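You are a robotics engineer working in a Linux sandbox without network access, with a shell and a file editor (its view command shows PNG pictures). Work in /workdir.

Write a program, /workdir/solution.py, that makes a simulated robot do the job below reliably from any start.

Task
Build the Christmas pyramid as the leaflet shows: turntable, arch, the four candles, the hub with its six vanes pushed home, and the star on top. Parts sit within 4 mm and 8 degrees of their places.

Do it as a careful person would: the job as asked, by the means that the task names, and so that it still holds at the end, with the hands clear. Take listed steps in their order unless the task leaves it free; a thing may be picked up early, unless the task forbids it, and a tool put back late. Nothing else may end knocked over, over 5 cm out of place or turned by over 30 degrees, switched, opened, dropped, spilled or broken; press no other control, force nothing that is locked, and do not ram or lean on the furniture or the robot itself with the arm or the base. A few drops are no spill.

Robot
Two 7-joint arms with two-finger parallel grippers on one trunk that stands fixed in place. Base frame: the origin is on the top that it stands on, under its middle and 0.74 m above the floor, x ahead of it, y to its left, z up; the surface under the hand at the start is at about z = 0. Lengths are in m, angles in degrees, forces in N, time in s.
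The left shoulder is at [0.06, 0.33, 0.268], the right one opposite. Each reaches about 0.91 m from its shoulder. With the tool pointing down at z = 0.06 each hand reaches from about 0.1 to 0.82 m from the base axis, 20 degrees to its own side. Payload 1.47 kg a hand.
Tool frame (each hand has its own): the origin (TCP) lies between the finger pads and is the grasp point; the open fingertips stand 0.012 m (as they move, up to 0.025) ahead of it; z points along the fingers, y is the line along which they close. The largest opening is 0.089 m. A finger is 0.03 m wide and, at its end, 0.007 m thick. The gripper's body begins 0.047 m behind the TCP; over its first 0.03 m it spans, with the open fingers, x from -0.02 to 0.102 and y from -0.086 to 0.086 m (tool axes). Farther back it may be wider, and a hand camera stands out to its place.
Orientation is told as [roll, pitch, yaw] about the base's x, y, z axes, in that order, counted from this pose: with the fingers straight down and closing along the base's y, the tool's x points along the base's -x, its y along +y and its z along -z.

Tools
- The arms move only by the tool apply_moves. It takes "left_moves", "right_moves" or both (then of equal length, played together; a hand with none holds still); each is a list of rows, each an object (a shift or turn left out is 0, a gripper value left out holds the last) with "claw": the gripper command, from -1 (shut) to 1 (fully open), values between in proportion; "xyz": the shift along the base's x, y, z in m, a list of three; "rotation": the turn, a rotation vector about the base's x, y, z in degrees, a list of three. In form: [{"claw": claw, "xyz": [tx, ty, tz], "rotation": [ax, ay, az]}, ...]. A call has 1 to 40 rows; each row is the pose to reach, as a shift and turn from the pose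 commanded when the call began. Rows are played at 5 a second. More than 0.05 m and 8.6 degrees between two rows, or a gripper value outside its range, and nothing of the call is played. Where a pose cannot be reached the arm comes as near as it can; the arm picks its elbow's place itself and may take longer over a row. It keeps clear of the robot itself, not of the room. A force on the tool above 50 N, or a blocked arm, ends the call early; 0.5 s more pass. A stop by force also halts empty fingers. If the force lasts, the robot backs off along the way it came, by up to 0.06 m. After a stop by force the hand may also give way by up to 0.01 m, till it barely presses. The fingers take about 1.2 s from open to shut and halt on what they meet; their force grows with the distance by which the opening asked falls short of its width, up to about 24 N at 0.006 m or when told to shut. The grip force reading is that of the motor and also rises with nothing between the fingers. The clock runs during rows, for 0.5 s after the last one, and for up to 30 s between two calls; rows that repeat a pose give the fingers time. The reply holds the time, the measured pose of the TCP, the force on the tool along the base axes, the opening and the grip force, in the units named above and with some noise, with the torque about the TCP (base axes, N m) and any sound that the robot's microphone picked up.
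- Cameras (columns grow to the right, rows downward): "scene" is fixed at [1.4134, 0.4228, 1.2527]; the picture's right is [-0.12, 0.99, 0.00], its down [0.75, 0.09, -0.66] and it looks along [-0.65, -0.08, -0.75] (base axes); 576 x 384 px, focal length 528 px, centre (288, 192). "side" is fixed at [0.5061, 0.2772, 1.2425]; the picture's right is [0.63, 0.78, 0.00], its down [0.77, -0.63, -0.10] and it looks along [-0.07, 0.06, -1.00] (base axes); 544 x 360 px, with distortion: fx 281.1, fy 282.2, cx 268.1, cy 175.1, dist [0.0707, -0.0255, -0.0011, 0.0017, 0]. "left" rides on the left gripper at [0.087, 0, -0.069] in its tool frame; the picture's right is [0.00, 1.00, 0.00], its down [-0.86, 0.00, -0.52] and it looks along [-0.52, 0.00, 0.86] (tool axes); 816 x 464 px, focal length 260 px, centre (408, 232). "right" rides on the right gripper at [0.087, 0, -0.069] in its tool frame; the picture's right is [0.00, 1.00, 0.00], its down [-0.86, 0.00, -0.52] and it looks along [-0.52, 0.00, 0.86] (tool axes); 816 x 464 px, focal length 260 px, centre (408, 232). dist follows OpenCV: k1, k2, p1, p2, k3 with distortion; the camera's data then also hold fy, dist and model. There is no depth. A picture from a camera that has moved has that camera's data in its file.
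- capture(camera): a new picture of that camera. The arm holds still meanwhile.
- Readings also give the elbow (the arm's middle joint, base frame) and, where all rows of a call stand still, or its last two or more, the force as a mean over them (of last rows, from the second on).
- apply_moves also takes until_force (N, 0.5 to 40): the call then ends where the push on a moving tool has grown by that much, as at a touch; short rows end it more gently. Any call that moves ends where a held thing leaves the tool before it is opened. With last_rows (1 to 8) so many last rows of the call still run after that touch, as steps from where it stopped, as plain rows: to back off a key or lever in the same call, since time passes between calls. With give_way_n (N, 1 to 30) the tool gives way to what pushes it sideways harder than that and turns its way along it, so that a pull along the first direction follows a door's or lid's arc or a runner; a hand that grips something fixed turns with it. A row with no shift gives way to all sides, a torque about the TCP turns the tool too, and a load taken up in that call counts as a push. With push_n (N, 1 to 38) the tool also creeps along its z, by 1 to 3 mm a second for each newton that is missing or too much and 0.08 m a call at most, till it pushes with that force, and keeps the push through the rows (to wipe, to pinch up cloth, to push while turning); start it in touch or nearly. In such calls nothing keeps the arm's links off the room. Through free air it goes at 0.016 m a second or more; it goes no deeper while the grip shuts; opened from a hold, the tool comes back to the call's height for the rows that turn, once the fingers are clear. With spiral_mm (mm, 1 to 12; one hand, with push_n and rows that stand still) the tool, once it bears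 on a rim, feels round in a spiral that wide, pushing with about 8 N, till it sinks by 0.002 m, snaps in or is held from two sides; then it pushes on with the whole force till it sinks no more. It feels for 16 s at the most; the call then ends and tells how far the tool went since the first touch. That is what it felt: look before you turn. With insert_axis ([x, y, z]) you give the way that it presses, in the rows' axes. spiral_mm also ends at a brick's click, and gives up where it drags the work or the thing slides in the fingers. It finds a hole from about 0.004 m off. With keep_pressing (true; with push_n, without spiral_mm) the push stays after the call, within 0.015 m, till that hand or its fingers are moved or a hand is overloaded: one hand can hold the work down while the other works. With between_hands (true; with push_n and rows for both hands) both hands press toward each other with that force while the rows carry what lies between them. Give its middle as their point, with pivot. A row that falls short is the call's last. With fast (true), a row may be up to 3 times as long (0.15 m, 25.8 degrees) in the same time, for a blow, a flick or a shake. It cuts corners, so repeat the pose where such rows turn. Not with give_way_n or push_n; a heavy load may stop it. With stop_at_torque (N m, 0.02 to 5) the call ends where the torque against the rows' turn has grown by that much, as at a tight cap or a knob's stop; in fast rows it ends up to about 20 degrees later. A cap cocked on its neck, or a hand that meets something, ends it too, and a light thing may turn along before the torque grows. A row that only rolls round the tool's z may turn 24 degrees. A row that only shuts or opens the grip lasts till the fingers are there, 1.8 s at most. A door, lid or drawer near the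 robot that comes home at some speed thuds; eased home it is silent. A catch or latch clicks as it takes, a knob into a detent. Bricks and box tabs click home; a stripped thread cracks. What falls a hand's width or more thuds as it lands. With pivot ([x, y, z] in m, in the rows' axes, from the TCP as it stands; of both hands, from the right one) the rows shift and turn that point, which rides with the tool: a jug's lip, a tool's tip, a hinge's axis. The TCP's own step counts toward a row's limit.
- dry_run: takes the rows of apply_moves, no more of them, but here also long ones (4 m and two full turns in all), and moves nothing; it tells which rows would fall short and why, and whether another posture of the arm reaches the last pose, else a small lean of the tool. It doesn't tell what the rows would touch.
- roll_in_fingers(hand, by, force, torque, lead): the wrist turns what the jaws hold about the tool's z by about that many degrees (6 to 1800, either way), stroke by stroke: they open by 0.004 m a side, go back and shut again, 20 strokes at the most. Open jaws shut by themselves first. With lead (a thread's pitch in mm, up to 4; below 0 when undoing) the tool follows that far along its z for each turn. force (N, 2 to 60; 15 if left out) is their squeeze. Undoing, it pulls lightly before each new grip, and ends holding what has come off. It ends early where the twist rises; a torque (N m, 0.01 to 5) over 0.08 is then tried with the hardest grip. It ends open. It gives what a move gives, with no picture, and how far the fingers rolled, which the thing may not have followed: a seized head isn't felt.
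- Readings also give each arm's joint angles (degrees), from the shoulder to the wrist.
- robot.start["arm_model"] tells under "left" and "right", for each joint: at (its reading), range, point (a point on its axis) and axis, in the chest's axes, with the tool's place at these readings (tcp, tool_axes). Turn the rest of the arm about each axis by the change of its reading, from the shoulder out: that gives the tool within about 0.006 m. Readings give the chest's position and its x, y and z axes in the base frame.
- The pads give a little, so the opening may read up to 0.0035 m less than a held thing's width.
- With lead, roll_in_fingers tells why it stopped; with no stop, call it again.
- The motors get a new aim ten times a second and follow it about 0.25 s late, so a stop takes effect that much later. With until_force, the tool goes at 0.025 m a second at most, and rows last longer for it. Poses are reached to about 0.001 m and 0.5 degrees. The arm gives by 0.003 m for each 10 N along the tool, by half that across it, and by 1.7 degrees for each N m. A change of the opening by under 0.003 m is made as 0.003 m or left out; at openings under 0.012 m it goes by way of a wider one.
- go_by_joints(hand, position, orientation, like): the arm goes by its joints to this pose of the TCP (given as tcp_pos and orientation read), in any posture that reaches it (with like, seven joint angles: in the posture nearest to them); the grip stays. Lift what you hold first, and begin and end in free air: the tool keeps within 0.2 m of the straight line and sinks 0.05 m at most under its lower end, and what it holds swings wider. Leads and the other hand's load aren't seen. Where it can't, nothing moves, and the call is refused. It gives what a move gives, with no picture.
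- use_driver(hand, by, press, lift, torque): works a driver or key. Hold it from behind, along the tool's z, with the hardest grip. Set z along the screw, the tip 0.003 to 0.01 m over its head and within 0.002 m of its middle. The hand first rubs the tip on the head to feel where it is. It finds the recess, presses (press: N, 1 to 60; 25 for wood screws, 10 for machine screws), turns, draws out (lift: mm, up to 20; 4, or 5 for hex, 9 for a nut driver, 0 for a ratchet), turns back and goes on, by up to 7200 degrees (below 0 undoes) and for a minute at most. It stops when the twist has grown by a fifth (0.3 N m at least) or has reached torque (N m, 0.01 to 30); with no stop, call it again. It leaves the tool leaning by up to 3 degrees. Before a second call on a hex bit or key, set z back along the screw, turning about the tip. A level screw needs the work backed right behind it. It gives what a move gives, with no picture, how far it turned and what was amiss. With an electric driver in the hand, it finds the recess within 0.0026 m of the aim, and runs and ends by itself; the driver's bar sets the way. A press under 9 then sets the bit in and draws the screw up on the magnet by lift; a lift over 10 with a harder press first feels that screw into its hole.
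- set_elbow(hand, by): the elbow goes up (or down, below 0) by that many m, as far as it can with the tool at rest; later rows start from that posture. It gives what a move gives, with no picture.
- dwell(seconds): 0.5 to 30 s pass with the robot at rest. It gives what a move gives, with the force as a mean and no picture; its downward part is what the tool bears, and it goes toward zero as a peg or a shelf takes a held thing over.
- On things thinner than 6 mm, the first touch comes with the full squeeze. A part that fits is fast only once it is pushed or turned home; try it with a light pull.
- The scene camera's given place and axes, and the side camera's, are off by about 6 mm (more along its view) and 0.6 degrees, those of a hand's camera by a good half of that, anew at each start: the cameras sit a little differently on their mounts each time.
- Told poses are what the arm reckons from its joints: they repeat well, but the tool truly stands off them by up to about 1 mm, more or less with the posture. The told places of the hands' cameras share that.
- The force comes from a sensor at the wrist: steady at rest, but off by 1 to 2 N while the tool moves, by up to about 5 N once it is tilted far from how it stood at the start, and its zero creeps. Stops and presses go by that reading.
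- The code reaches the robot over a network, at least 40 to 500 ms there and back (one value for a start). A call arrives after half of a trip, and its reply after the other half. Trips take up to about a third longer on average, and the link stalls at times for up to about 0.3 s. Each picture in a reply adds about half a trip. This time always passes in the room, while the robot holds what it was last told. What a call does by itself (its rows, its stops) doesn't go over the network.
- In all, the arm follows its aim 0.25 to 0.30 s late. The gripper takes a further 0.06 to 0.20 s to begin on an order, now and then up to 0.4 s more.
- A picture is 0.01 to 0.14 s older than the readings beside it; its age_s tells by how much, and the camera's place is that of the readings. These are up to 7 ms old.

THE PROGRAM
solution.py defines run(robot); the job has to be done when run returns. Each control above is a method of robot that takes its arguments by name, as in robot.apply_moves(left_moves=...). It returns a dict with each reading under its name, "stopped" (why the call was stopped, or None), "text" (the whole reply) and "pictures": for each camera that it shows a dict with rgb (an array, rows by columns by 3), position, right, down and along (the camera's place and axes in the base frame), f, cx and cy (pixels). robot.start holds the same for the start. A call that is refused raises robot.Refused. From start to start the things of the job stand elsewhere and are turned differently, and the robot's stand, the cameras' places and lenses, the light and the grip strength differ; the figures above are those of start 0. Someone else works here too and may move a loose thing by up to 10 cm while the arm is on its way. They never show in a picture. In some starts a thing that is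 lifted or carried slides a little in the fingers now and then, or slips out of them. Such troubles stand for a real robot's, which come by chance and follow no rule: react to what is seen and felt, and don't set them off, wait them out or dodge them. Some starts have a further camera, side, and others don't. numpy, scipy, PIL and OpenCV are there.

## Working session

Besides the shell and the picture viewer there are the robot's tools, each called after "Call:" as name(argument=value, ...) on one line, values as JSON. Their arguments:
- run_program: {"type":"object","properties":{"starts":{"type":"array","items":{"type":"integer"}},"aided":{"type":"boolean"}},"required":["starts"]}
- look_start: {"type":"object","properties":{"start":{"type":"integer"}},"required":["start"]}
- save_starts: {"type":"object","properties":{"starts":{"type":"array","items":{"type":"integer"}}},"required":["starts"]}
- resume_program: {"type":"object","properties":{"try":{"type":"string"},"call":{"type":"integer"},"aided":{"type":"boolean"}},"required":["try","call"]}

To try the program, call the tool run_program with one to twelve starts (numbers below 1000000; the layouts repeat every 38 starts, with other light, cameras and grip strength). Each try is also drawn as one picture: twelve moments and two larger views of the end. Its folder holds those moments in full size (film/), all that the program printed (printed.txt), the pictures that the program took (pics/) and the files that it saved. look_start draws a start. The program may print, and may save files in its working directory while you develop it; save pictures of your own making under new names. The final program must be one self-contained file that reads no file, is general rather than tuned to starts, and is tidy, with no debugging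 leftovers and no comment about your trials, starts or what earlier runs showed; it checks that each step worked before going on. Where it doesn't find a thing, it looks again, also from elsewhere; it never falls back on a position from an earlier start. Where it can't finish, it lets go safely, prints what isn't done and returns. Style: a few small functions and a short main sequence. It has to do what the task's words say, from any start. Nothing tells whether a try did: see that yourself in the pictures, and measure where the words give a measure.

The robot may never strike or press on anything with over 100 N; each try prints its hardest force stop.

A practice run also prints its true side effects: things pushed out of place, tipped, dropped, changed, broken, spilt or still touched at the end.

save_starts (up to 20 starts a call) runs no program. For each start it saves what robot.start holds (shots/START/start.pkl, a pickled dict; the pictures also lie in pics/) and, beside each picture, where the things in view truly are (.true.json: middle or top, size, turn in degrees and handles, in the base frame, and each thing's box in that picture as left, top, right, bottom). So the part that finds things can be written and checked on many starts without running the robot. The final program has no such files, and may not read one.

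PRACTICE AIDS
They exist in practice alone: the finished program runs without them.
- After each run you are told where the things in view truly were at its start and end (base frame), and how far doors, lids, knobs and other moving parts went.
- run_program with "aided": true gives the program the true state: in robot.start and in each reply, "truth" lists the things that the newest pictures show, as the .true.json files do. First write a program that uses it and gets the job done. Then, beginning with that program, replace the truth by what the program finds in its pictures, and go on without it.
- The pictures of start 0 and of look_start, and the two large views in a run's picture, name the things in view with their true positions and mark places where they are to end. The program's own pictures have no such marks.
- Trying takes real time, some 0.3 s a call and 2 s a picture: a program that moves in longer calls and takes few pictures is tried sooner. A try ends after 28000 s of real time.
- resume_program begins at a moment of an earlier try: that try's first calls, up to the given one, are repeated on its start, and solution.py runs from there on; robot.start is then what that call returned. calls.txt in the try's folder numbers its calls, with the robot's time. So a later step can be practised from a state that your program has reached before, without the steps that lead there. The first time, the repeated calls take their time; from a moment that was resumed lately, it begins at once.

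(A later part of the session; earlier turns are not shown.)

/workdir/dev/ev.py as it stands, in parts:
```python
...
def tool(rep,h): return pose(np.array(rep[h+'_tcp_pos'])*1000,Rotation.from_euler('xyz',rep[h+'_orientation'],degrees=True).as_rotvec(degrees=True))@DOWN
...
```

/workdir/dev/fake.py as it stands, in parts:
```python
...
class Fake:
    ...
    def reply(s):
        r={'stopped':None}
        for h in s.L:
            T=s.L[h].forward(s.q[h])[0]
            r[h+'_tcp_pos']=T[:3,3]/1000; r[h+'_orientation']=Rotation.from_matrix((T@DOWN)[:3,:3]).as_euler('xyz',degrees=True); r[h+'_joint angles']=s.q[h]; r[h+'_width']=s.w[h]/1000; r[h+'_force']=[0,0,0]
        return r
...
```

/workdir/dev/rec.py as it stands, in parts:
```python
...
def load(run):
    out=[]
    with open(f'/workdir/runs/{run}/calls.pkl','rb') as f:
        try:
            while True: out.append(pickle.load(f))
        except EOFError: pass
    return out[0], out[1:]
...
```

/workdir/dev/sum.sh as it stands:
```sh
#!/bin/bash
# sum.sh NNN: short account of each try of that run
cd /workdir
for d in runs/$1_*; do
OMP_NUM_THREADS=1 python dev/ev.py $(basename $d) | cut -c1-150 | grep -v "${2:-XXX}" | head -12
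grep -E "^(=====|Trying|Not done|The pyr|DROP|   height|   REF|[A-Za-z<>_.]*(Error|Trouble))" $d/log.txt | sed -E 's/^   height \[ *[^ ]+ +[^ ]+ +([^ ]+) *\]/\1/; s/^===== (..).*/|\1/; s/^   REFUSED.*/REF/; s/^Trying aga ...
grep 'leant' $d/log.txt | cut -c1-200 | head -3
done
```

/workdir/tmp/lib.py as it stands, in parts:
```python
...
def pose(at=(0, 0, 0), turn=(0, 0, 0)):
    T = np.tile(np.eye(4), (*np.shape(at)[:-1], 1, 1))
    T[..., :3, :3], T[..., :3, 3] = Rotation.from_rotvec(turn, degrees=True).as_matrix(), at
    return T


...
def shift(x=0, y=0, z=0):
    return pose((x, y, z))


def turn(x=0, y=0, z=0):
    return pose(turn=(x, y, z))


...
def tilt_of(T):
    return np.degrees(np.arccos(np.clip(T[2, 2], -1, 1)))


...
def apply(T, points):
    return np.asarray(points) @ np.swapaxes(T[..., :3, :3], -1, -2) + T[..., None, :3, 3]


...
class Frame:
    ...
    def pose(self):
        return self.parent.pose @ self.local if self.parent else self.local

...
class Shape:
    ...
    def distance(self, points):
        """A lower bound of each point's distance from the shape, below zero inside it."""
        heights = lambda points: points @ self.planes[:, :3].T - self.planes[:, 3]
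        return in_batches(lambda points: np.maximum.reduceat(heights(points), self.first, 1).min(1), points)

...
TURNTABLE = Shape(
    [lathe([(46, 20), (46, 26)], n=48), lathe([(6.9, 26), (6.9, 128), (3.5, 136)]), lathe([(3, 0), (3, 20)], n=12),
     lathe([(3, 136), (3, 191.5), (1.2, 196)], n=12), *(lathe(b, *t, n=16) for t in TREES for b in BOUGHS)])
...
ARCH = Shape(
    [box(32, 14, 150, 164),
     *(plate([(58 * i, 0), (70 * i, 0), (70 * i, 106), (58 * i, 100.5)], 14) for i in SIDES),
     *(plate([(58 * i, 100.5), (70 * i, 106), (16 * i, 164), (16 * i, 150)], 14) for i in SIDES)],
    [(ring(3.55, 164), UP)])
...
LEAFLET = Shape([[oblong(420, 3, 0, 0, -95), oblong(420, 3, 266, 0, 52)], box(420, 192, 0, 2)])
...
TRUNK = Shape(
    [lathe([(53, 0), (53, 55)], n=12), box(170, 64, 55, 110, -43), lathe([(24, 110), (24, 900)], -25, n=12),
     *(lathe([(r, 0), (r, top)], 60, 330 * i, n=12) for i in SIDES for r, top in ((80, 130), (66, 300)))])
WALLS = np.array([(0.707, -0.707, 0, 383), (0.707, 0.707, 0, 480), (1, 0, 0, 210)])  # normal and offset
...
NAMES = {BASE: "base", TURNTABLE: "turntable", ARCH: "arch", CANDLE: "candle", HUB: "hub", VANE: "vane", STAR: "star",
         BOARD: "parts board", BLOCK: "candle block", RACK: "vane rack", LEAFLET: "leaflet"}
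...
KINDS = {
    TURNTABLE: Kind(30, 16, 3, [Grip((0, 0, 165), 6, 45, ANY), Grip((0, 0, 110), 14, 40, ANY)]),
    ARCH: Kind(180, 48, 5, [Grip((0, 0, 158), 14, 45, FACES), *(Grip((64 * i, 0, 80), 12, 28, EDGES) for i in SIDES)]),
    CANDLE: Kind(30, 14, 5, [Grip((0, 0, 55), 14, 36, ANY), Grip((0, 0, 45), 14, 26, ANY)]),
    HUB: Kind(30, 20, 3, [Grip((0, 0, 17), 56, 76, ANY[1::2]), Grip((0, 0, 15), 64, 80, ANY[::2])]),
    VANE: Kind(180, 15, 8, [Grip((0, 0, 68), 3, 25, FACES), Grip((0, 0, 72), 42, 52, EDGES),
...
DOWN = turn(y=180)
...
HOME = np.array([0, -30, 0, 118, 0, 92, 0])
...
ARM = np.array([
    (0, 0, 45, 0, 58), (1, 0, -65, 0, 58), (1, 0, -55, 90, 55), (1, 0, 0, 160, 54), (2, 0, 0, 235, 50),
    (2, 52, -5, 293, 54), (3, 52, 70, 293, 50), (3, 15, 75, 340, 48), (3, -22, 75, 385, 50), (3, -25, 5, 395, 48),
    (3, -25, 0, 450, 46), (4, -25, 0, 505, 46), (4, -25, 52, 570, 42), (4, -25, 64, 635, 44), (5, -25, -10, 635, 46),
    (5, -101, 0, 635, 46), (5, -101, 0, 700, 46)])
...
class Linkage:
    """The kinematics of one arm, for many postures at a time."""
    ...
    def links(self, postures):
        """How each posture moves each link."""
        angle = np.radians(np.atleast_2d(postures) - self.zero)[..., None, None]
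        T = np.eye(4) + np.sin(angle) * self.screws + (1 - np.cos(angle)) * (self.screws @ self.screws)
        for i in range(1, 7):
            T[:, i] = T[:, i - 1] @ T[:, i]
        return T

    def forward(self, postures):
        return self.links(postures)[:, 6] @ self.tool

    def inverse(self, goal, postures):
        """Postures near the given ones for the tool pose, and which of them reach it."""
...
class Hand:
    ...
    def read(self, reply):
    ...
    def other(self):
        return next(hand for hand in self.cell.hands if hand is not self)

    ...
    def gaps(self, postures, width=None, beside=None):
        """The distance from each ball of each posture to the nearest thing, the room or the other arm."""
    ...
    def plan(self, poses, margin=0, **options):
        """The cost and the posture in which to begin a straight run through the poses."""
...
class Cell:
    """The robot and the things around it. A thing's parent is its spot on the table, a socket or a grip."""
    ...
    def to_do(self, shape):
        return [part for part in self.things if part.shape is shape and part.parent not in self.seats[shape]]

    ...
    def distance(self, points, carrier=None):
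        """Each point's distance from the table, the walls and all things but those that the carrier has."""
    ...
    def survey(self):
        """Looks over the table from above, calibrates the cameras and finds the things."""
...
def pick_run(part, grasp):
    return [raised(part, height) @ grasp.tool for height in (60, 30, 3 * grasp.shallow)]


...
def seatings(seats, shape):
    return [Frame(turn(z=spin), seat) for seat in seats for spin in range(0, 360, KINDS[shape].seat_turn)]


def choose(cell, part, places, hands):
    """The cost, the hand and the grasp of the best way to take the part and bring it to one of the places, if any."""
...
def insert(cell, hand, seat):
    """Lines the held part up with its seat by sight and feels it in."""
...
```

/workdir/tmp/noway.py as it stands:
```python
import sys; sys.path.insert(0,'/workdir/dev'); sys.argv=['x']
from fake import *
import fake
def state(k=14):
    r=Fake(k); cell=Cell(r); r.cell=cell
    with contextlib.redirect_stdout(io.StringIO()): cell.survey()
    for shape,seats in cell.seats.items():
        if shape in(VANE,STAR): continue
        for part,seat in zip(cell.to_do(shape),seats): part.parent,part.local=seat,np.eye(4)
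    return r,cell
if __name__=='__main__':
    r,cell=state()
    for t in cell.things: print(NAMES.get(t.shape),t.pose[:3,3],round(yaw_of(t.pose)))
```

```bash
cd /workdir; dev/sum.sh 041; grep -c leant runs/041_*/log.txt; ls runs/041_start525; grep -h -iE "leant|lean" runs/041_*/calls.txt | head
```

```text
== 041_start494
  [214] left vane in hand [-0.5 -0.3 33.5] -> [ 0.5  0.1 35.6] tilt 145 go_by_joints tcp [471.4 356.5 210.9]
  [374] left vane in hand [ 0.6 -0.1 34. ] -> [-4.8 -0.6 34.1] tilt 145 apply_moves tcp [451.4 332.  211.7]
  vane radii [56.8 56.1 56.  55.9 56.6 57. ]
|tu 0.4 |ar -0.2 |ca 12.1 0.1 |ca 12.1 0.1 |ca 0.3 |ca 0.1 |hu -0.5 |va 1.1 |va 0.4 |va 0.5 |va 0.8 |va 1. |va 1.0 |st -0.5 The pyramid is built. 

== 041_start506
  vane radii [57.3 56.1 56.  55.9 56.1 57. ]
|tu 0.3 |ar 0.2 |ca -0.6 |ca 11.7 0.2 |ca !leaflet gone. |ca 0.0 |ca -0.3 |hu -0.6 |va -0.3 |va -0.3 |va -0.3 |va -0.4 |va -0.4 |va -0.4 |st 0.2 The pyramid is built. 

== 041_start517
  [34] leaflet moved [367. 516. 133.] -> [372. 510. 133.] yaw 47.0
  vane radii [56.  56.9 56.8 56.  56.1 55.9]
|tu -0.2 |ar REF REF REF REF REF REF REF REF REF REF REF REF 1.1 |ca 0.1 |ca 0.7 |ca -0.0 |ca -0.7 |hu -0.6 |va 0.2 |va 0.4 |va 0.5 |va 0.3 |va 0.1 |va 0.3 |st -0.0 The pyramid is built. 

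   [26 313s/2.4] apply_m left t=73.2 [123.7 189.7 200.4] [0.0, 0.0, 118.5] F [0.2, -0.1, -0.3] w 44.8  the left forearm leant on something, up to 12 N
   [28 319s/4.2] apply_m left t=76.8 [124.4 189.4 175.2] [-0.2, 0.0, 118.6] F [0.2, -0.1, -0.3] w 44.8  the left forearm leant on something, up to 22 N
   [29 322s/3.3] apply_m left t=78.5 [123.6 189.2 174.7] [-0.1, 0.0, 118.6] F [-0.1, -0.4, -0.3] w 5.9  the left forearm leant on something, up to 20 N
== 041_start518
  vane radii [56.3 56.1 55.9 56.3 56.1 56.9]
|tu -0.5 |ar 0.3 |ca 12.1 0.5 |ca 0.1 |ca -0.2 |ca -0.7 |hu -0.9 |va 16.7 -0.0 |va 16.3 0.0 |va -0.0 |va -0.0 |va 0.0 |va 16.1 0.1 |st REF REF REF REF REF REF REF REF -0.1 The pyramid is built. 

== 041_start525
  [29] star moved [188. 321.  26.] -> [188. 322.  72.] yaw 60.0
  [30] star moved [188. 322.  72.] -> [241. 291. 154.] yaw 60.0
  [31] star moved [241. 291. 154.] -> [190. -42. 374.] yaw 98.0
  [32] star moved [190. -42. 374.] -> [ 169. -115.  161.] yaw 130.0
  [33] star moved [ 169. -115.  161.] -> [ 221. -145.   81.] yaw 130.0
  [34] star moved [ 221. -145.   81.] -> [ 222. -144.   26.] yaw 130.0
  [200] hub moved [437.  13.  19.] -> [438.  64.  19.] yaw 32.0
  [253] left vane in hand [ 3.9  0.3 34.1] -> [ 3.2 -0.6 39.6] tilt 137 go_by_joints tcp [370.3 443.2 287.4]
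  [382] left vane in hand [-1.2  0.1 34.4] -> [-5.   0.1 56.2] tilt 90 apply_moves tcp [645.5 303.5 139.1]
  vane radii [56.1 56.  56.  57.1 56.  56.6]
!star had to be moved into the open. |tu 0.0 |ar 1.1 |ca 0.2 |ca 0.5 |ca -0.0 |ca 0.0 |hu !hub gone. |hu -0.4 |va 1.7 |va -0.0 |va 0.2 |va -0.1 |va -0.3 |va 0.0 |st 0.2 The pyramid is built. 

== 041_start526
  [61] left arch in hand [-0.1  0.6 86. ] -> [ 0.2 -0.1 91. ] tilt 0 apply_moves tcp [398.9 236.  241. ]
  [184] left hub in hand [-0.7 -0.   7.7] -> [ 0.3 -0.2 10.3] tilt 0 go_by_joints tcp [387.3 239.8 335.3]
  [217] left vane in hand [ 0.2  0.8 33.6] -> [-1.7 -0.  38.4] tilt 130 go_by_joints tcp [398.1 423.1 295. ]
  [279] left vane in hand [-0.1  0.4 33.3] -> [-0.7  0.7 47.4] tilt 90 apply_moves tcp [750.5 402.7 137.4]
  vane radii [56.3 56.6 55.9 56.2 56.6 56.9]
|tu -0.2 |ar -0.5 |ca 0.3 |ca 0.1 |ca -0.4 |ca -0.7 |hu -0.8 |va 0.1 |va 1.0 |va 0.3 |va -0.3 |va 0.1 |va 0.4 |st -0.3 The pyramid is built. 

== 041_start528
  [34] left turntable in hand [ 0.9  0.8 76.2] -> [ 0.3 -0.1 78.3] tilt 0 go_by_joints tcp [ 74.6  15.  390.3]
  [58] left arch in hand [-0.2 -0.2 85.8] -> [  0.2   0.1 102.4] tilt 0 apply_moves tcp [151.3  65.7 261.4]
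  [215] left vane in hand [ 2.4  0.8 33.8] -> [ 6.6  0.5 41.8] tilt 54 go_by_joints tcp [421.6 394.3 301.2]
  [216] left vane in hand [ 6.6  0.5 41.8] -> [11.5 -0.5 43.4] tilt 35 go_by_joints tcp [470.5 355.9 209.2]
  [248] left vane in hand [-0.8  0.7 35.1] -> [-3.1 -1.  41.7] tilt 128 go_by_joints tcp [405.6 419.3 301.6]
  [312] left vane in hand [ 0.7  0.8 34.3] -> [ 0.6  0.2 38. ] tilt 116 go_by_joints tcp [430.1 413.4 255.7]
  vane radii [57.  56.6 56.4 56.  55.2 55.9]
|tu -0.1 |ar -0.3 |ca 0.2 |ca 0.9 |ca 0.1 |ca -0.5 |hu -0.2 |va 1.0 |va 1.3 |va 1.0 |va 1.2 |va 1.1 |va 1.3 |st -0.8 The pyramid is built. 

== 041_start529
  vane radii [56.6 57.5 55.9 56.3 56.1 55.7]
|tu 0.5 |ar -0.1 |ca 1.1 |ca 1.4 |ca 0.6 |ca -0.2 |hu -0.9 |va 1.2 |va 16.0 15.6 2. |va 2.4 0.7 |va 0.5 |va 0.1 |va 0.7 |st -0.0 The pyramid is built. 

== 041_start530
  [130] left candle in hand [-1.1 -0.9 26.6] -> [ 0.4  0.4 28.1] tilt 1 go_by_joints tcp [398.6 319.9 132.1]
  [345] left vane in hand [-4.5  1.2 33.6] -> [-6.1  0.1 36.2] tilt 35 go_by_joints tcp [448.4 367.6 211.4]
  [407] left vane in hand [ 0.3 -1.4 34.3] -> [-0.7  0.6 37.6] tilt 133 go_by_joints tcp [380.7 434.9 291.5]
  vane radii [55.9 56.1 56.3 56.9 56.  56.3]
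|tu 0.2 |ar 0.3 |ca 11.6 -0.3 |ca -0.2 |ca 0.7 |ca -0.4 |hu -0.2 |va 0.0 |va 0.3 |va 15.2 0.0 |va !vane sticks where it is. |va REF REF 0.1 |va 0.0 |va 0.3 |st 0.1 The pyramid is built. 

== 041_start531
  vane radii [56.  56.7 56.9 56.3 55.3 56.1]
|tu 0.1 |ar -0.2 |ca 0.4 |ca 0.3 |ca -0.5 |ca -0.6 |hu -0.5 |va 2.6 0.7 |va 1.9 |va 2.3 0.9 |va REF 1.4 |va 16.5 0.5 |va 1.3 |st 0.0 The pyramid is built. 

runs/041_start494/log.txt:0
runs/041_start506/log.txt:0
runs/041_start517/log.txt:3
runs/041_start518/log.txt:0
runs/041_start525/log.txt:0
runs/041_start526/log.txt:0
runs/041_start528/log.txt:0
runs/041_start529/log.txt:0
runs/041_start530/log.txt:0
runs/041_start531/log.txt:0
calls.pkl
calls.txt
film
film.png
fit_024.jpg
fit_026.jpg
fit_048.jpg
fit_053.jpg
fit_055.jpg
fit_062.jpg
fit_065.jpg
fit_071.jpg
fit_076.jpg
fit_078.jpg
fit_087.jpg
fit_090.jpg
fit_096.jpg
fit_101.jpg
fit_103.jpg
fit_111.jpg
fit_114.jpg
fit_120.jpg
fit_124.jpg
fit_126.jpg
fit_135.jpg
fit_138.jpg
fit_144.jpg
fit_149.jpg
fit_151.jpg
fit_160.jpg
fit_163.jpg
fit_169.jpg
fit_174.jpg
fit_176.jpg
fit_185.jpg
fit_188.jpg
fit_194.jpg
fit_201.jpg
fit_211.jpg
fit_214.jpg
fit_216.jpg
fit_224.jpg
fit_227.jpg
fit_233.jpg
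fit_237.jpg
fit_246.jpg
fit_248.jpg
fit_256.jpg
fit_259.jpg
fit_266.jpg
fit_272.jpg
fit_279.jpg
fit_281.jpg
fit_288.jpg
fit_291.jpg
fit_298.jpg
fit_304.jpg
fit_311.jpg
fit_313.jpg
fit_321.jpg
fit_324.jpg
fit_331.jpg
fit_337.jpg
fit_344.jpg
fit_346.jpg
fit_354.jpg
fit_357.jpg
fit_364.jpg
fit_370.jpg
fit_377.jpg
fit_379.jpg
fit_386.jpg
fit_389.jpg
fit_396.jpg
fit_402.jpg
fit_409.jpg
fit_411.jpg
fit_418.jpg
fit_421.jpg
fit_428.jpg
fit_436.jpg
fit_438.jpg
fit_447.jpg
fit_450.jpg
fit_456.jpg
log.txt
pics
printed.txt
solution.py
```

```bash
cd /workdir; grep -vE "^   see|capture" runs/041_start517/log.txt | sed -n '14,75p' | cut -c1-230
```

```text
find parts board [174.26  38.13  -0.11] 44.9 978 9
find turntable [123.97 188.37  -0.06] 178.4 640 9
find hub [392.53 -16.9    0.02] -97.6 437 9
find star [290.74   4.     0.02] -142.8 104 9
choose star right 38 pitch 0 grip 0 pad [ 0. 10.] 4
===== turntable
choose turntable left 107 pitch 0 grip 0 pad [ 0. 10.] 34
   [19 291s/28.3] go_by_j right t=58.1 [ 369.4 -384.7  391.3] [-0.1, 0.1, 141.0] F [0.2, -0.1, 0.2] w 88.8 [-10 -30   0 118   0  92  29] 
   [20 294s/2.9] apply_m left t=60.9 [317.4 510.6 390.8] [-0.1, -0.1, 134.6] F [0.2, -0.4, 0.0] w 44.8  
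   [21 300s/2.7] go_by_j left t=64.0 [317.7 510.6 461.5] [-0.1, -0.1, 134.6] F [0.2, -0.5, 0.3] w 44.8 [-36 -25   1 102   0 103 -81] 
   [22 305s/4.2] go_by_j left t=67.4 [ 89.4  16.8 390.7] [-0.2, 0.0, 134.5] F [0.4, -0.2, -0.1] w 44.8 [ 85 -30   0 118   0  92  39] 
   [23 306s/1.5] go_by_j left t=68.9 [123.2 128.7 314.9] [0.2, 0.0, 118.3] F [0.6, 0.0, 0.0] w 44.8 [116 -62 -23 143 -20  97  40] 
   [24 308s/1.5] go_by_j left t=70.3 [124.  188.4 234.6] [0.2, 0.1, 118.4] F [0.4, -0.1, -0.3] w 44.8 [117 -85 -27 160 -28 102  46] 
   [26 313s/2.4] apply_m left t=73.2 [123.7 189.7 200.4] [0.0, 0.0, 118.5] F [0.2, -0.1, -0.3] w 44.8  the left forearm leant on something, up to 12 N
   [28 319s/4.2] apply_m left t=76.8 [124.4 189.4 175.2] [-0.2, 0.0, 118.6] F [0.2, -0.1, -0.3] w 44.8  the left forearm leant on something, up to 22 N
   [29 322s/3.3] apply_m left t=78.5 [123.6 189.2 174.7] [-0.1, 0.0, 118.6] F [-0.1, -0.4, -0.3] w 5.9  the left forearm leant on something, up to 20 N
   [30 327s/4.2] apply_m left t=81.6 [122.8 188.6 224.8] [-0.2, 0.0, 118.6] F [0.2, -0.3, -1.2] w 5.9  
   [31 359s/13.5] go_by_j left t=91.8 [ 70.2 159.6 305.6] [-0.2, 0.1, 118.6] F [0.6, 0.4, -1.1] w 5.9 [124 -69 -18 148 -17 100  54] 
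   [32 363s/3.4] go_by_j left t=93.7 [ 69.1  15.8 391. ] [0.1, 0.0, 137.5] F [0.1, 0.1, -1.1] w 5.9 [ 88 -30   0 118   0  92  46] 
   [33 365s/2.3] go_by_j left t=95.3 [237.9  71.2 390.9] [0.1, 0.0, -178.6] F [0.2, 0.2, -1.1] w 5.9 [ 56 -30   0 118   0  92  57] 
   [34 367s/2.3] go_by_j left t=96.8 [364.6 200.1 246.4] [0.0, 0.0, -134.9] F [0.3, -0.2, -0.8] w 5.9 [ 26 -28  -2 140  -1  68  69] 
   watch 54 13
   [35 372s/4.2] go_by_j right t=99.5 [447.6 117.8 220.2] [0.2, -18.9, 135.0] F [0.1, 0.0, -0.2] w 88.8 [39 25  4 87 18 70 81] 
   off [ 1.17 -0.5  49.5 ] [ 0.    0.11 -0.07] slip [-0.22  0.03 10.6 ] [ 0.1  -0.03  0.02]
   [38 383s/4.8] apply_m left t=103.2 [364.5 202.  217.9] [0.0, 0.0, -134.9] F [0.4, -0.6, -1.2] w 5.9  
   off [ 0.14 -0.12 20.75] [-0.06  0.28 -0.04] slip [-0.39  0.17 10.71] [0.2  0.03 0.06]
   [41 392s/2.8] apply_m left t=105.9 [364.5 201.6 218.1] [0.0, 0.0, -135.0] F [0.3, -0.7, -0.9] w 5.9  
   [42 401s/9.1] apply_m left t=111.5 [365.2 202.  197.1] [0.0, 0.0, -135.0] F [0.1, -0.2, -0.1] w 5.9  stopped in row 24 (left hand): the force on the tool changed by as much as was asked; the commanded pose now lies on the row's
   height [-0.39  0.11 -0.29]
   [43 404s/2.6] apply_m left t=113.1 [365.2 202.  197.1] [0.0, 0.0, -135.0] F [0.3, -0.1, -0.5] w 44.8  
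   [44 407s/2.9] apply_m left t=116.0 [365.7 202.2 242.3] [0.0, 0.0, -135.0] F [0.4, -0.1, -0.2] w 44.8  
   seated [0.   0.3  0.13] [ 0.01  0.14 -0.04]
===== arch
choose arch right 45 pitch 0 grip 0 pad [ 0. 10.] 8
   [47 414s/2.8] go_by_j left t=119.7 [317.9 511.2 391.6] [0.1, -0.1, -76.4] F [0.4, -0.6, -0.3] w 44.8 [-35 -30   0 118   0  92  68] 
   [48 417s/2.5] apply_m right t=121.5 [447.8 117.5 220.2] [0.1, -18.9, 135.0] F [-0.3, -0.2, 0.0] w 44.8  
   [49 419s/2.0] go_by_j right t=123.3 [141.2  69.8 239.4] [0.0, 0.0, -134.9] F [0.1, 0.1, 0.1] w 44.8 [ 78 -12   1 128   0  64  33] 
   [51 424s/3.0] apply_m right t=126.7 [142.9  72.  204.5] [0.0, 0.0, -134.8] F [0.1, 0.0, 0.1] w 44.8  
   [53 430s/3.1] apply_m right t=130.3 [142.   72.5 178.8] [0.0, 0.0, -134.9] F [0.1, 0.2, -0.3] w 44.8  
   [54 432s/1.9] apply_m right t=132.1 [142.   72.6 178.9] [0.0, 0.0, -134.9] F [0.0, 0.0, 0.0] w 14.0  
   [55 440s/8.1] apply_m right t=136.4 [143.3  72.  260.8] [0.0, 0.0, -134.9] F [0.0, -0.2, -0.4] w 14.0  
   [56 447s/6.2] go_by_j right t=139.5 [315.1 233.4 349.5] [0.1, -0.5, -134.9] F [0.1, -0.1, -0.8] w 14.0 [66 36  0 46  0 98 20] 
   [57 450s/3.4] go_by_j right t=140.9 [366.7 204.3 269.9] [0.0, -0.6, -134.9] F [0.5, 0.3, -0.3] w 14.0 [61 30 -1 69  1 82 15] 
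   watch 250 1
   REFUSED go_by_joints it found no way there; nothing moved
   [58 455s/2.5] go_by_j left t=143.1 [288.6 354.4 346.4] [2.7, -11.6, -64.8] F [-0.1, -0.2, -0.4] w 44.8 [-44 -56  13 139  23  95  82] 
   REFUSED go_by_joints it found no way there; nothing moved
   [59 458s/2.1] go_by_j left t=144.7 [281.7 306.  301.6] [1.4, -15.5, -56.1] F [0.2, 0.0, -0.2] w 44.8 [-48 -68  20 150  34  97  88] 
   REFUSED go_by_joints it found no way there; nothing moved
   [60 461s/2.1] go_by_j left t=146.1 [265.8 301.6 316.8] [0.0, -18.9, -45.1] F [0.4, 0.0, 0.0] w 44.8 [-56 -75  18 149  37 104  93] 
   REFUSED go_by_joints it found no way there; nothing moved
   REFUSED go_by_joints it found no way there; nothing moved
   REFUSED go_by_joints it found no way there; nothing moved
   [61 464s/2.3] go_by_j left t=148.0 [249.3 318.  383.6] [0.0, -18.9, -45.1] F [-0.2, -0.2, -0.2] w 44.8 [-56 -68  11 137  31 110  94] 
   REFUSED go_by_joints it found no way there; nothing moved
   [62 467s/2.0] go_by_j left t=149.3 [271.5 291.  318.5] [-0.2, -18.8, -46.4] F [-0.1, 0.0, 0.0] w 44.8 [-54 -75  19 148  38 104  94] 
   REFUSED go_by_joints it found no way there; nothing moved
   [63 469s/1.9] go_by_j left t=150.6 [277.9 285.  284.6] [-0.3, -18.8, -45.9] F [-0.1, -0.2, -0.1] w 44.8 [-53 -78  23 154  42 101  95] 
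   REFUSED go_by_joints it found no way there; nothing moved
   [64 473s/2.5] go_by_j left t=152.2 [277.5 345.4 365. ] [-0.2, -19.1, -46.0] F [-0.1, -0.3, -0.1] w 44.8 [-57 -62  13 139  32 103  90] 
   REFUSED go_by_joints it found no way there; nothing moved
   [65 476s/2.6] go_by_j left t=153.5 [283.  304.  309.5] [-0.2, -18.8, -46.5] F [-0.2, -0.1, -0.1] w 44.8 [-54 -72  20 149  38 100  93] 
```

View /workdir/runs/041_start517/film.png

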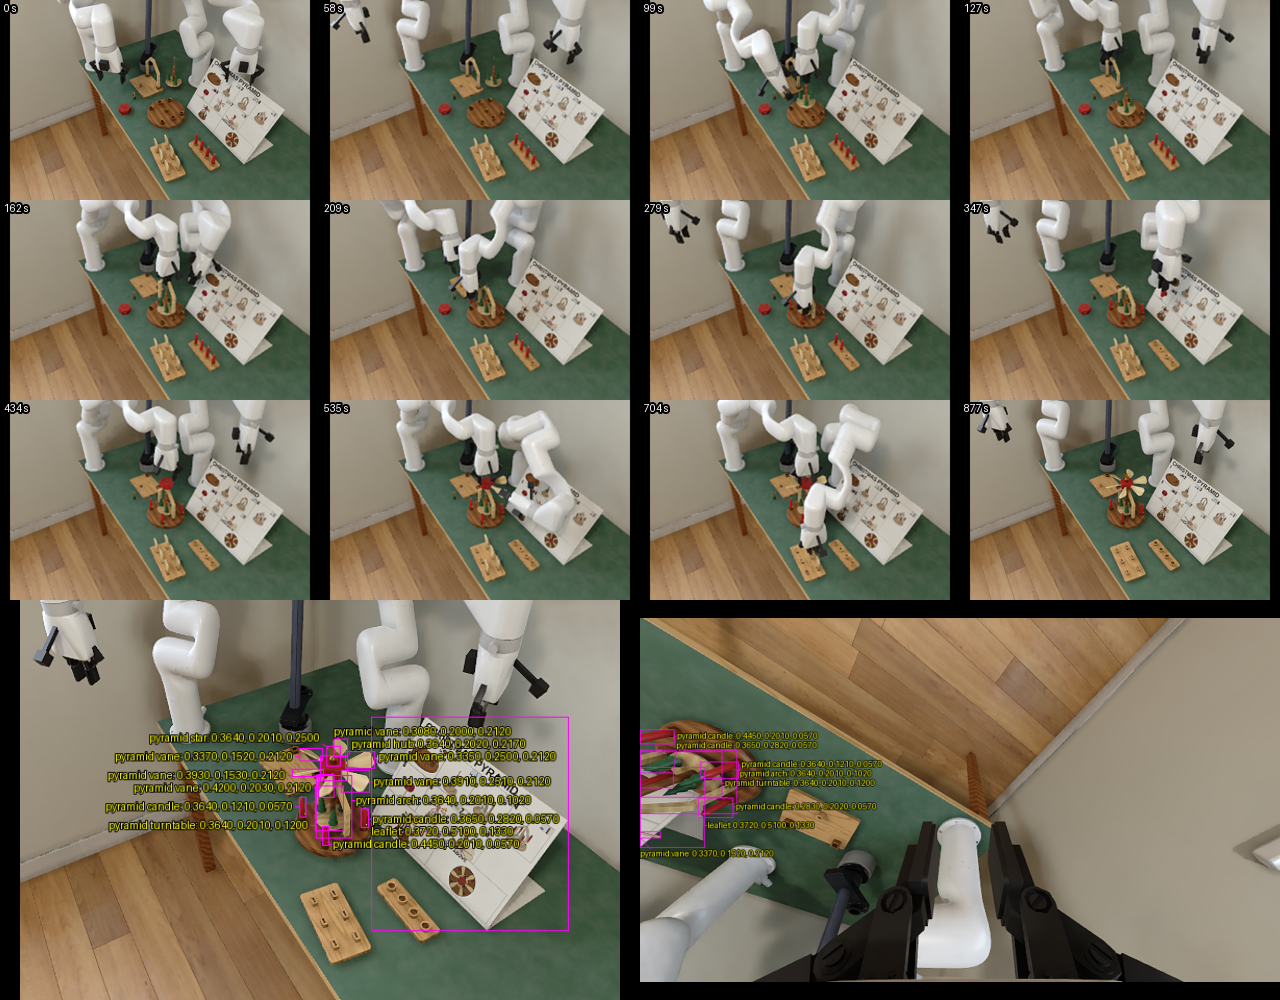

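```bash
cd /workdir; grep -E "^find" runs/041_start517/log.txt | head -8; cat > tmp/l517.py <<'E'
import sys; sys.path.insert(0,'/workdir/tmp')
from lib import *
import pickle
np.set_printoptions(precision=0, suppress=True, linewidth=200)
f=open('runs/041_start517/calls.pkl','rb'); start=pickle.load(f); L=Linkage(start,'left'); n=0
leaf=[t for t in start['truth'] if t['name']=='leaflet'][0]; print(leaf)
T=shift(*np.array(leaf['centre'][:2])*1000)@turn(z=46)
while n<35:
    name,kw,rep=pickle.load(f)
    if isinstance(rep,str): continue
    n+=1
    lf=[t for t in rep.get('truth',[]) if t['name']=='leaflet']
    if n<22 or name=='capture': continue
    q=np.array(rep['left_joint angles']); c=apply(L.links(q)[:,ARM[:,0]],L.balls)[0,:,0]
    g=LEAFLET.distance(apply(inv(T),c))-ARM[:,4]; w=(c@WALLS[:,:3].T+WALLS[:,3])[:,0]-ARM[:,4]; tr=TRUNK.distance(c)-ARM[:,4]
    print(n,q,np.array(kw.get('like',0)),'leaf',g.argmin(),g.min().round(),c[g.argmin()],'wall',w[3:].argmin()+3,w[3:].min().round(),'trunk',tr[4:].argmin()+4,tr[4:].min().round(),'leant' in rep['text'],lf[0]['centre'] if lf else '')
E
python tmp/l517.py
```

```text
find base [365.11 201.42  -0.07] -134.8 2030 9
find leaflet [366.84 515.56   0.6 ] 46.5 1814 9
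find vane rack [644.08 269.2    0.08] 36.0 932 9
find candle block [573.71 422.51  -0.27] -135.4 872 9
find parts board [174.26  38.13  -0.11] 44.9 978 9
find turntable [123.97 188.37  -0.06] 178.4 640 9
find hub [392.53 -16.9    0.02] -97.6 437 9
find star [290.74   4.     0.02] -142.8 104 9
{'name': 'leaflet', 'centre': [0.367, 0.516, 0.133], 'size': [0.42, 0.193, 0.265], 'yaw': 46.0, 'tilt': 0, 'foot_top_z': [0.0, 0.265]}
22 [ 85. -30.   0. 118.  -0.  92.  39.] [ 88. -30.  -3. 118.  -1.  92.  41.] leaf 0 45.0 [105. 334. 268.] wall 4 52.0 trunk 15 44.0 False 
23 [116. -62. -23. 143. -20.  97.  40.] [121. -64. -25. 142. -23.  99.  44.] leaf 3 28.0 [121. 457. 343.] wall 4 74.0 trunk 4 93.0 False 
24 [117. -85. -27. 160. -28. 102.  46.] [113. -83. -26. 161. -26. 101.  43.] leaf 6 -7.0 [267. 551. 308.] wall 5 65.0 trunk 16 71.0 False 
26 [114. -88. -30. 166. -31. 100.  45.] 0 leaf 6 8.0 [258. 563. 288.] wall 5 53.0 trunk 16 43.0 True 
28 [111. -90. -34. 170. -34.  98.  45.] 0 leaf 7 -6.0 [261. 523. 308.] wall 5 44.0 trunk 16 44.0 True 
29 [112. -90. -34. 170. -34.  98.  45.] 0 leaf 7 -6.0 [261. 523. 308.] wall 5 44.0 trunk 16 44.0 True 
30 [116. -86. -28. 162. -28. 102.  46.] 0 leaf 6 -3.0 [265. 555. 306.] wall 5 62.0 trunk 16 62.0 False 
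31 [124. -69. -18. 148. -17. 100.  54.] [131. -71. -20. 147. -20. 102.  58.] leaf 3 9.0 [145. 453. 326.] wall 4 102.0 trunk 4 105.0 False 
32 [ 88. -30.   0. 118.   0.  92.  46.] [ 92. -30.  -3. 118.  -1.  92.  48.] leaf 0 47.0 [105. 331. 268.] wall 4 56.0 trunk 15 25.0 False 
33 [ 56. -30.  -0. 118.   0.  92.  57.] [ 58. -30.  -2. 118.  -1.  92.  58.] leaf 0 35.0 [ 97. 355. 268.] wall 4 26.0 trunk 4 121.0 False 
34 [ 26. -28.  -2. 140.  -1.  68.  69.] [ 25. -28.  -1. 140.  -1.  68.  69.] leaf 0 36.0 [ 79. 371. 268.] wall 6 30.0 trunk 4 126.0 False [0.372, 0.51, 0.133]
35 [ 26. -28.  -2. 140.  -1.  68.  69.] [39. 25.  3. 87. 19. 70. 81.] leaf 0 36.0 [ 79. 371. 268.] wall 6 30.0 trunk 4 125.0 False 
```

```bash
cd /workdir; cat tmp/lean2.py | head -30; cat > tmp/pull2.py <<'E'
import sys; sys.path.insert(0,'/workdir/tmp')
from lib import *
import pickle,glob
np.set_printoptions(precision=1, suppress=True, linewidth=200)
M=pickle.load(open('tmp/motions.pkl','rb'))
for d in sorted(glob.glob('runs/041_*')):
    f=open(d+'/calls.pkl','rb'); start=pickle.load(f); start.pop('pictures'); rows=[]
    try:
        while True:
            name,kw,rep=pickle.load(f)
            if name!='capture':
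                if not isinstance(rep,str): rep.pop('pictures',0); rep.pop('truth',0)
                rows.append((name,kw,rep))
    except EOFError: pass
    M[d[5:]]=(start,rows)
pickle.dump(M,open('tmp/motions.pkl','wb'))
res=[]
for run,(start,rows) in M.items():
    LL={h:Linkage(start,h) for h in('left','right')}; last=start
    for L in LL.values(): L.low=L.low-20; L.high=L.high+20
    for name,kw,rep in rows:
        if name=='go_by_joints' and not isinstance(rep,str) and not rep['stopped']:
            h=kw['hand']; L=LL[h]; like=np.array(kw['like']); q=np.array(rep[h+'_joint angles']); T=L.forward(like)[0]; q0=np.array(last[h+'_joint angles'])
            pred=L.inverse(T,like-0.06*(like-HOME))[0][0]; exact=L.inverse(T,q)[0][0]; near=L.inverse(T,q0)[0][0]
            res.append((h,run[-4:],like,exact,pred,near,q0,norm((T-L.forward(q0)[0])[:3,3])))
        if not isinstance(rep,str): last=rep
pickle.dump(res,open('tmp/arr.pkl','wb'))
E
OMP_NUM_THREADS=1 python tmp/pull2.py; cat > tmp/pull3.py <<'E'
import pickle,numpy as np
np.set_printoptions(precision=0, suppress=True, linewidth=200)
res=pickle.load(open('tmp/arr.pkl','rb')); m=lambda a:np.abs(a).max()
R=[r for r in res if abs(r[2][1])>40 and m(r[3]-r[4])>2.5]
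print(len(res),len([r for r in res if abs(r[2][1])>40]),len(R))
for h,run,like,exact,pred,near,q0,d in sorted(R,key=lambda r:-m(r[3]-r[4]))[:40]:
    print(h[0],run,like,'arr',(exact-like)[:3],'pull',(pred-like)[:3],'near',(near-like)[:3],'from',q0,round(d))
E
python tmp/pull3.py
```

```text
import sys; sys.path.insert(0,'/workdir/dev'); sys.path.insert(0,'/workdir/tmp')
from lib import *
import pickle,glob,re,os
np.set_printoptions(precision=0, suppress=True, linewidth=200)
def stream(run):
    with open(f'{run}/calls.pkl','rb') as f:
        try:
            while True: yield pickle.load(f)
        except EOFError: pass
out={}
for run in sorted(glob.glob('runs/03[89]_*')+glob.glob('runs/040_*')+glob.glob('runs/036_start1008')):
    it=stream(run); start=next(it); rows=[]
    for name,kw,rep in it:
        if name=='capture': continue
        rows.append((name,kw,rep if isinstance(rep,str) else {k:v for k,v in rep.items() if k not in('pictures','truth')}))
    out[os.path.basename(run)]=({k:v for k,v in start.items() if k not in('pictures','truth')},rows)
pickle.dump(out,open('tmp/motions.pkl','wb'))
5639 986 79
l 1008 [102. -63. -25. 141. -22.  99.  66.] arr [ 4. -2. -1.] pull [-5.  2.  2.] near [-38.   9.  19.] from [ 78. -30.   2. 118.   1.  92.  21.] 172
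l t517 [113. -83. -26. 161. -26. 101.  43.] arr [ 4. -2. -1.] pull [-5.  2.  2.] near [-5.  2.  2.] from [116. -62. -23. 143. -20.  97.  40.] 100
l t388 [108. -69. -31. 155. -29.  91. 137.] arr [ 3. -1. -1.] pull [-6.  3.  3.] near [-36.  12.  23.] from [ 72. -30.   3. 118.   2.  92. 135.] 198
l t528 [113. -83. -26. 161. -26. 100.  46.] arr [ 2. -1. -1.] pull [-5.  2.  2.] near [ 0. -0. -0.] from [120. -67. -16. 146. -15. 100.  53.] 99
l t399 [107. -74. -28. 157. -27.  94. 136.] arr [ 1. -1. -0.] pull [-6.  3.  3.] near [-0.  0.  0.] from [109. -69. -23. 145. -22. 101. 135.] 70
l t399 [110. -69. -23. 145. -22. 101. 136.] arr [-0.  0.  0.] pull [-7.  2.  3.] near [-35.   9.  16.] from [ 74. -30.   3. 118.   2.  92. 134.] 168
l t452 [110. -65. -12. 148. -11.  97.  45.] arr [ 2. -0. -1.] pull [-5.  1.  2.] near [-0. -0.  0.] from [102. -79. -22. 163. -22.  95.  38.] 100
l t449 [ 112.   59. -139.  152.   38.  103.  148.] arr [ 2. -1. -1.] pull [-4.  3.  2.] near [-4.  3.  2.] from [ 104.   49. -146.  136.   38.  110.  136.] 104
l t399 [111. -68. -23. 143. -22. 103. 136.] arr [-1.  0.  0.] pull [-7.  2.  3.] near [-0. -0.  0.] from [108. -73. -27. 155. -26.  96. 136.] 70
l t528 [120. -86. -26. 145. -29. 117.  46.] arr [ 1. -0. -0.] pull [-5.  2.  0.] near [-5.  2.  0.] from [114. -85. -27. 162. -28. 101.  48.] 100
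l 1008 [107. -79. -25. 160. -24.  97.  59.] arr [ 1. -1. -1.] pull [-5.  2.  2.] near [-1.  1.  1.] from [111. -64. -16. 132. -16. 111.  57.] 149
l 1008 [108. -79. -25. 160. -24.  97.  59.] arr [ 1. -0. -0.] pull [-5.  2.  2.] near [-2.  1.  1.] from [111. -64. -16. 132. -16. 110.  57.] 150
l t448 [-26.  42.  44.  68. -28.  81.  67.] arr [-1.  1.  2.] pull [ 2. -1. -4.] near [ 12.  -5. -21.] from [-34. -30.  -0. 118.  -0.  92.  60.] 451
l t449 [-31.  47.  55.  81. -39.  72.  68.] arr [-1.  1.  2.] pull [ 2. -2. -4.] near [ 2. -2. -5.] from [-27.  42.  52.  74. -32.  80.  64.] 70
l t400 [108. -79. -25. 160. -24.  97.  59.] arr [ 1. -0. -0.] pull [-5.  2.  2.] near [-1.  1.  1.] from [109. -72. -19. 148. -19. 103.  58.] 70
l t406 [-21.  47.  40.  67. -35.  84. -31.] arr [-1.  1.  3.] pull [ 1. -1. -3.] near [-3.  2.  6.] from [-45.  18.  46.  87. -36.  61. -15.] 236
l t449 [-37. -44.  30. 135.  26. 132. -57.] arr [-2. -1.  1.] pull [ 3.  1. -2.] near [ 1.  0. -1.] from [-37. -42.  32. 134.  28. 131. -55.] 15
l t392 [-32.  45.  56.  85. -39.  71. 100.] arr [-0.  1.  1.] pull [ 2. -2. -4.] near [ 1. -1. -1.] from [-56.  30.  64.  39. -27.  59. 101.] 650
l t400 [-33.  47.  56.  82. -40.  72.  73.] arr [-0.  1.  1.] pull [ 2. -2. -4.] near [ 24. -13. -38.] from [-34. -16.  -0.  80.  -0. 117. 120.] 581
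l t518 [121. -64. -16. 145. -15.  98.  74.] arr [-1.  0.  0.] pull [-6.  1.  3.] near [-32.   4.  16.] from [ 85. -30.   0. 118.   0.  92.  62.] 152
l t395 [ 96. -41. -31. 106. -12. 125. -73.] arr [ 2. -1. -1.] pull [-2.  1.  1.] near [ 4. -2. -1.] from [129. -69.  -4. 152.  -7.  86. -96.] 297
l t387 [-31.  49.  57.  79. -41.  74.  88.] arr [-0.  0.  1.] pull [ 2. -2. -4.] near [ 22. -13. -36.] from [-35. -16.  -0.  79.   0. 117. 120.] 591
l t441 [113. -67. -13. 150. -12.  97.  44.] arr [-0.  0.  0.] pull [-5.  1.  2.] near [-0. -0.  0.] from [104. -81. -24. 165. -23.  96.  36.] 100
l t528 [121. -67. -16. 146. -15. 100.  54.] arr [-1.  0.  0.] pull [-5.  1.  2.] near [-33.   5.  15.] from [ 84. -30.   0. 118.   0.  92.  42.] 161
l t530 [111. -74. -34. 155. -33.  95. 117.] arr [-1.  1.  0.] pull [-6.  3.  2.] near [-27.  12.  15.] from [ 81.  -7. -24.  88. -18.  95.  96.] 326
l t525 [-16.  48.  31.  66. -24.  72.  52.] arr [-1.  0.  2.] pull [ 1. -1. -3.] near [  9.  -3. -15.] from [-37. -18.  -5.  94.  -1. 103. 113.] 585
l 1008 [111. -72. -19. 146. -19. 104.  59.] arr [-1.  0.  0.] pull [-5.  2.  2.] near [-0. -0.  0.] from [108. -78. -24. 158. -24.  98.  59.] 70
l t506 [-39.  43.  63.  77. -38.  82.  94.] arr [ 0. -0. -0.] pull [ 2. -3. -5.] near [ 26. -15. -44.] from [-35. -14.   0.  91.   0. 103. 120.] 446
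r t409 [60. 45. -2. 45.  1. 90. 74.] arr [ 1.  0. -3.] pull [-0. -0.  0.] near [-1. -0.  3.] from [ 61.  -3.  10.  97. -10.  84. -11.] 230
l t394 [-17.  68.   1.  36.  -1.  76. -17.] arr [ 1.  0. -4.] pull [ 0. -0. -0.] near [-6.  1. 20.] from [ -56.  -30.   -3.  118.   -1.   92. -143.] 623
l t390 [106. -64. -15. 135. -19. 117. -28.] arr [ 0. -0. -0.] pull [-3.  1.  1.] near [ 4. -1. -1.] from [126. -70.   4. 127. -31. 131. -50.] 91
r t393 [59. 44. -0. 46.  0. 90. 15.] arr [ 1.  0. -3.] pull [-0. -0.  1.] near [ 1. -0. -2.] from [ 67.  -4.   4.  97. -10.  84. -40.] 232
l t400 [111. -73. -20. 148. -20. 103.  59.] arr [-2.  1.  1.] pull [-5.  2.  2.] near [-31.   7.  13.] from [ 79. -30.   2. 118.   1.  92.  58.] 186
l t449 [-36. -48.  19. 126.  17. 148. -62.] arr [-1. -0.  0.] pull [ 3.  1. -2.] near [-0. -0.  0.] from [-39. -45.  31. 135.  26. 133. -59.] 100
r t452 [60. 44. -2. 47.  1. 89. 74.] arr [ 1.  0. -3.] pull [-0. -0.  0.] near [-46.  38. 123.] from [  65.   -1.   12.   96.  -36.   70. -109.] 204
l t441 [114. -66. -13. 146. -12.  99.  45.] arr [-2.  0.  1.] pull [-5.  1.  2.] near [-27.   3.  13.] from [ 84. -30.   0. 118.  -0.  92.  38.] 163
l 1008 [110. -73. -16. 131. -17. 119. 166.] arr [-12.   3.   2.] pull [-9.  2.  1.] near [-40.   8.   9.] from [106. -64. -26. 141. -24. 100.  69.] 110
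l t518 [-40.  40.  63.  86. -36.  76.  73.] arr [ 0. -1. -1.] pull [ 2. -3. -4.] near [ 2. -3. -4.] from [-38.  42.  56.  92. -37.  66.  74.] 70
r t381 [60. 44. -2. 46.  1. 90. 73.] arr [ 1.  0. -3.] pull [-0. -0.  0.] near [-1. -0.  3.] from [ 61.  -3.   9.  96. -10.  84. -11.] 230
l 1008 [113. -65. -17. 132. -16. 111.  59.] arr [-2.  1.  1.] pull [-6.  1.  2.] near [-33.   6.  11.] from [ 79. -30.   2. 118.   1.  92.  57.] 165
```

```bash
cd /workdir; cat > tmp/rightc.py <<'E'
import sys; sys.path.insert(0,'/workdir/tmp')
ks=list(map(int,sys.argv[1:]))
from noway import *
for k in ks:
    r=Fake(k); cell=Cell(r); r.cell=cell
    with contextlib.redirect_stdout(io.StringIO()): cell.survey()
    for h in cell.hands: r.q[h.name]=h.parked.astype(float); h.read(r.reply())
    for shape in (TURNTABLE,ARCH):
        part=cell.to_do(shape)[0]; places=seatings(cell.seats[shape],shape); o=[]
        if part.pose[1,3]>130:
          for hand in cell.hands:
            with contextlib.redirect_stdout(io.StringIO()): c,h,g=choose(cell,part,places,[hand])
            if h:
                run=pick_run(part,g); c1,q=h.plan(run,width=g.grip.opening,beside=h.other.parked)
                G=np.array([h.gaps(h.linkage.inverse(T,q)[0],width=g.grip.opening,beside=h.other.parked)[0] for T in run]).min(0)
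                o.append(f'{hand.name} {c:.0f} p{tilt_of(g.tool@DOWN):.0f} g{KINDS[shape].grips.index(g.grip)} {q.round().astype(int)} arm {G[:14].min():.0f}@{G[:14].argmin()+3} grip {G[14:].min():.0f}')
            else: o.append(hand.name+' none')
          print(k,NAMES[shape],part.pose[:2,3].round(),*o,sep=' | ',flush=True)
        part.parent,part.local=cell.seats[shape][0],np.eye(4)
E
(OMP_NUM_THREADS=1 python tmp/rightc.py $(seq 0 18) > tmp/sa1.txt 2>&1 &  OMP_NUM_THREADS=1 python tmp/rightc.py $(seq 19 37) > tmp/sa2.txt 2>&1; wait); cut -c1-220 tmp/sa1.txt tmp/sa2.txt
```

```text
0 | arch | [134. 191.] | left 134 p0 g0 [113 -84 -27 159 -27 102 -29] arm 30@5 grip 9 | right none
3 | arch | [130. 174.] | left 133 p0 g0 [108 -76 -25 159 -24  95 -20] arm 2@4 grip 9 | right 176 p30 g0 [ 143  -16  -56  134  -46   36 -122] arm 15@13 grip 6
5 | arch | [ 82. 164.] | left 95 p0 g0 [110 -72 -17 160 -16  91 -11] arm 25@5 grip 9 | right 496 p30 g0 [ 155  -24  -60  135  -56   43 -114] arm 0@15 grip 9
8 | arch | [164. 148.] | left 89 p0 g0 [108 -69 -31 155 -29  91 136] arm 28@3 grip 9 | right 90 p10 g0 [ 79  -3   1 120  -8  55  43] arm 17@16 grip 2
10 | turntable | [153. 219.] | left 98 p10 g0 [107 -77 -23 159 -27 106 -23] arm 9@5 grip 14 | right 420 p40 g1 [68 31 -4 86 38 84 54] arm 45@3 grip 3
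14 | turntable | [ 96. 178.] | left 90 p0 g0 [ 109  -77  -19  162  -18   95 -101] arm 14@5 grip 13 | right 156 p30 g0 [ 154  -19  -62  134  -51   37 -120] arm 5@13 grip 7
15 | turntable | [101. 138.] | left 66 p0 g0 [103 -64 -18 159 -16  84  46] arm 16@5 grip 14 | right 52 p10 g0 [ 82  -5   0 124   9  55 128] arm 12@12 grip 14
17 | arch | [153. 147.] | left 89 p0 g0 [103 -67 -27 156 -25  88 -57] arm 16@5 grip 9 | right 193 p70 g0 [  62   58   -4   47   44  136 -138] arm 12@15 grip 4
18 | turntable | [156. 214.] | left 82 p10 g0 [105 -74 -26 157 -26 104  -7] arm 11@5 grip 14 | right 92 p30 g0 [ 72   7  -2 113  36  52  93] arm 47@8 grip 5
19 | arch | [152. 166.] | left 99 p0 g0 [107 -74 -28 157 -27  94 135] arm 8@4 grip 9 | right 314 p40 g0 [144 -13 -52 133 -64  46  94] arm 3@13 grip 1
20 | turntable | [129. 181.] | left 95 p0 g0 [108 -79 -25 160 -24  97  59] arm 10@5 grip 13 | right 70 p20 g0 [ 79  -3   0 125  15  41 140] arm 29@16 grip 4
21 | arch | [155. 175.] | left 128 p0 g0 [118 -82 -32 157 -33 102 -60] arm 5@4 grip 9 | right 153 p60 g0 [  54   43    8   68   38  112 -132] arm 26@3 grip 5
22 | turntable | [105. 160.] | left 73 p0 g0 [109 -72 -21 160 -20  91 -20] arm 23@5 grip 14 | right 64 p20 g0 [ 81  -7  -1 129  18  43 131] arm 19@12 grip 11
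23 | turntable | [123. 189.] | left 107 p0 g0 [108 -81 -23 161 -23  99  39] arm 9@5 grip 14 | right 185 p30 g1 [ 71   8   2 120  39  50  80] arm 31@16 grip 2
24 | turntable | [116. 175.] | left 87 p0 g0 [107 -77 -22 161 -22  94 -28] arm 10@5 grip 14 | right 69 p20 g0 [ 81  -4  -1 127  16  42 138] arm 22@12 grip 6
26 | turntable | [130. 184.] | left 100 p0 g0 [107 -80 -24 161 -24  97 -86] arm 6@5 grip 13 | right 139 p20 g0 [ 78  -2   0 124  17  43 132] arm 29@16 grip 1
28 | arch | [133. 198.] | left 108 p10 g0 [105 -72 -18 159 -22 100 -34] arm 9@5 grip 9 | right none
29 | arch | [103. 152.] | left 93 p0 g0 [110 -70 -21 159 -20  90 -39] arm 30@3 grip 9 | right none
32 | turntable | [155. 223.] | left 110 p10 g0 [106 -80 -33 156 -26 107  49] arm 5@6 grip 13 | right 208 p70 g1 [  60   37   -5   93   66   92 -134] arm 30@3 grip 3
34 | turntable | [124. 188.] | left 105 p0 g0 [108 -81 -24 161 -23  98  42] arm 7@5 grip 13 | right 227 p30 g1 [ 72  10   1 118  38  53  77] arm 31@16 grip 5
35 | arch | [136. 188.] | left 125 p0 g0 [107 -80 -25 160 -25  99 138] arm 7@5 grip 9 | right none
36 | arch | [175. 158.] | left 90 p0 g0 [106 -71 -32 155 -30  92 112] arm 20@5 grip 9 | right 85 p20 g0 [  67   16    2   94   15   83 -133] arm 45@16 grip 6
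37 | arch | [ 91. 191.] | left 129 p0 g0 [110 -80 -17 162 -17  98 -20] arm 3@6 grip 9 | right none
```

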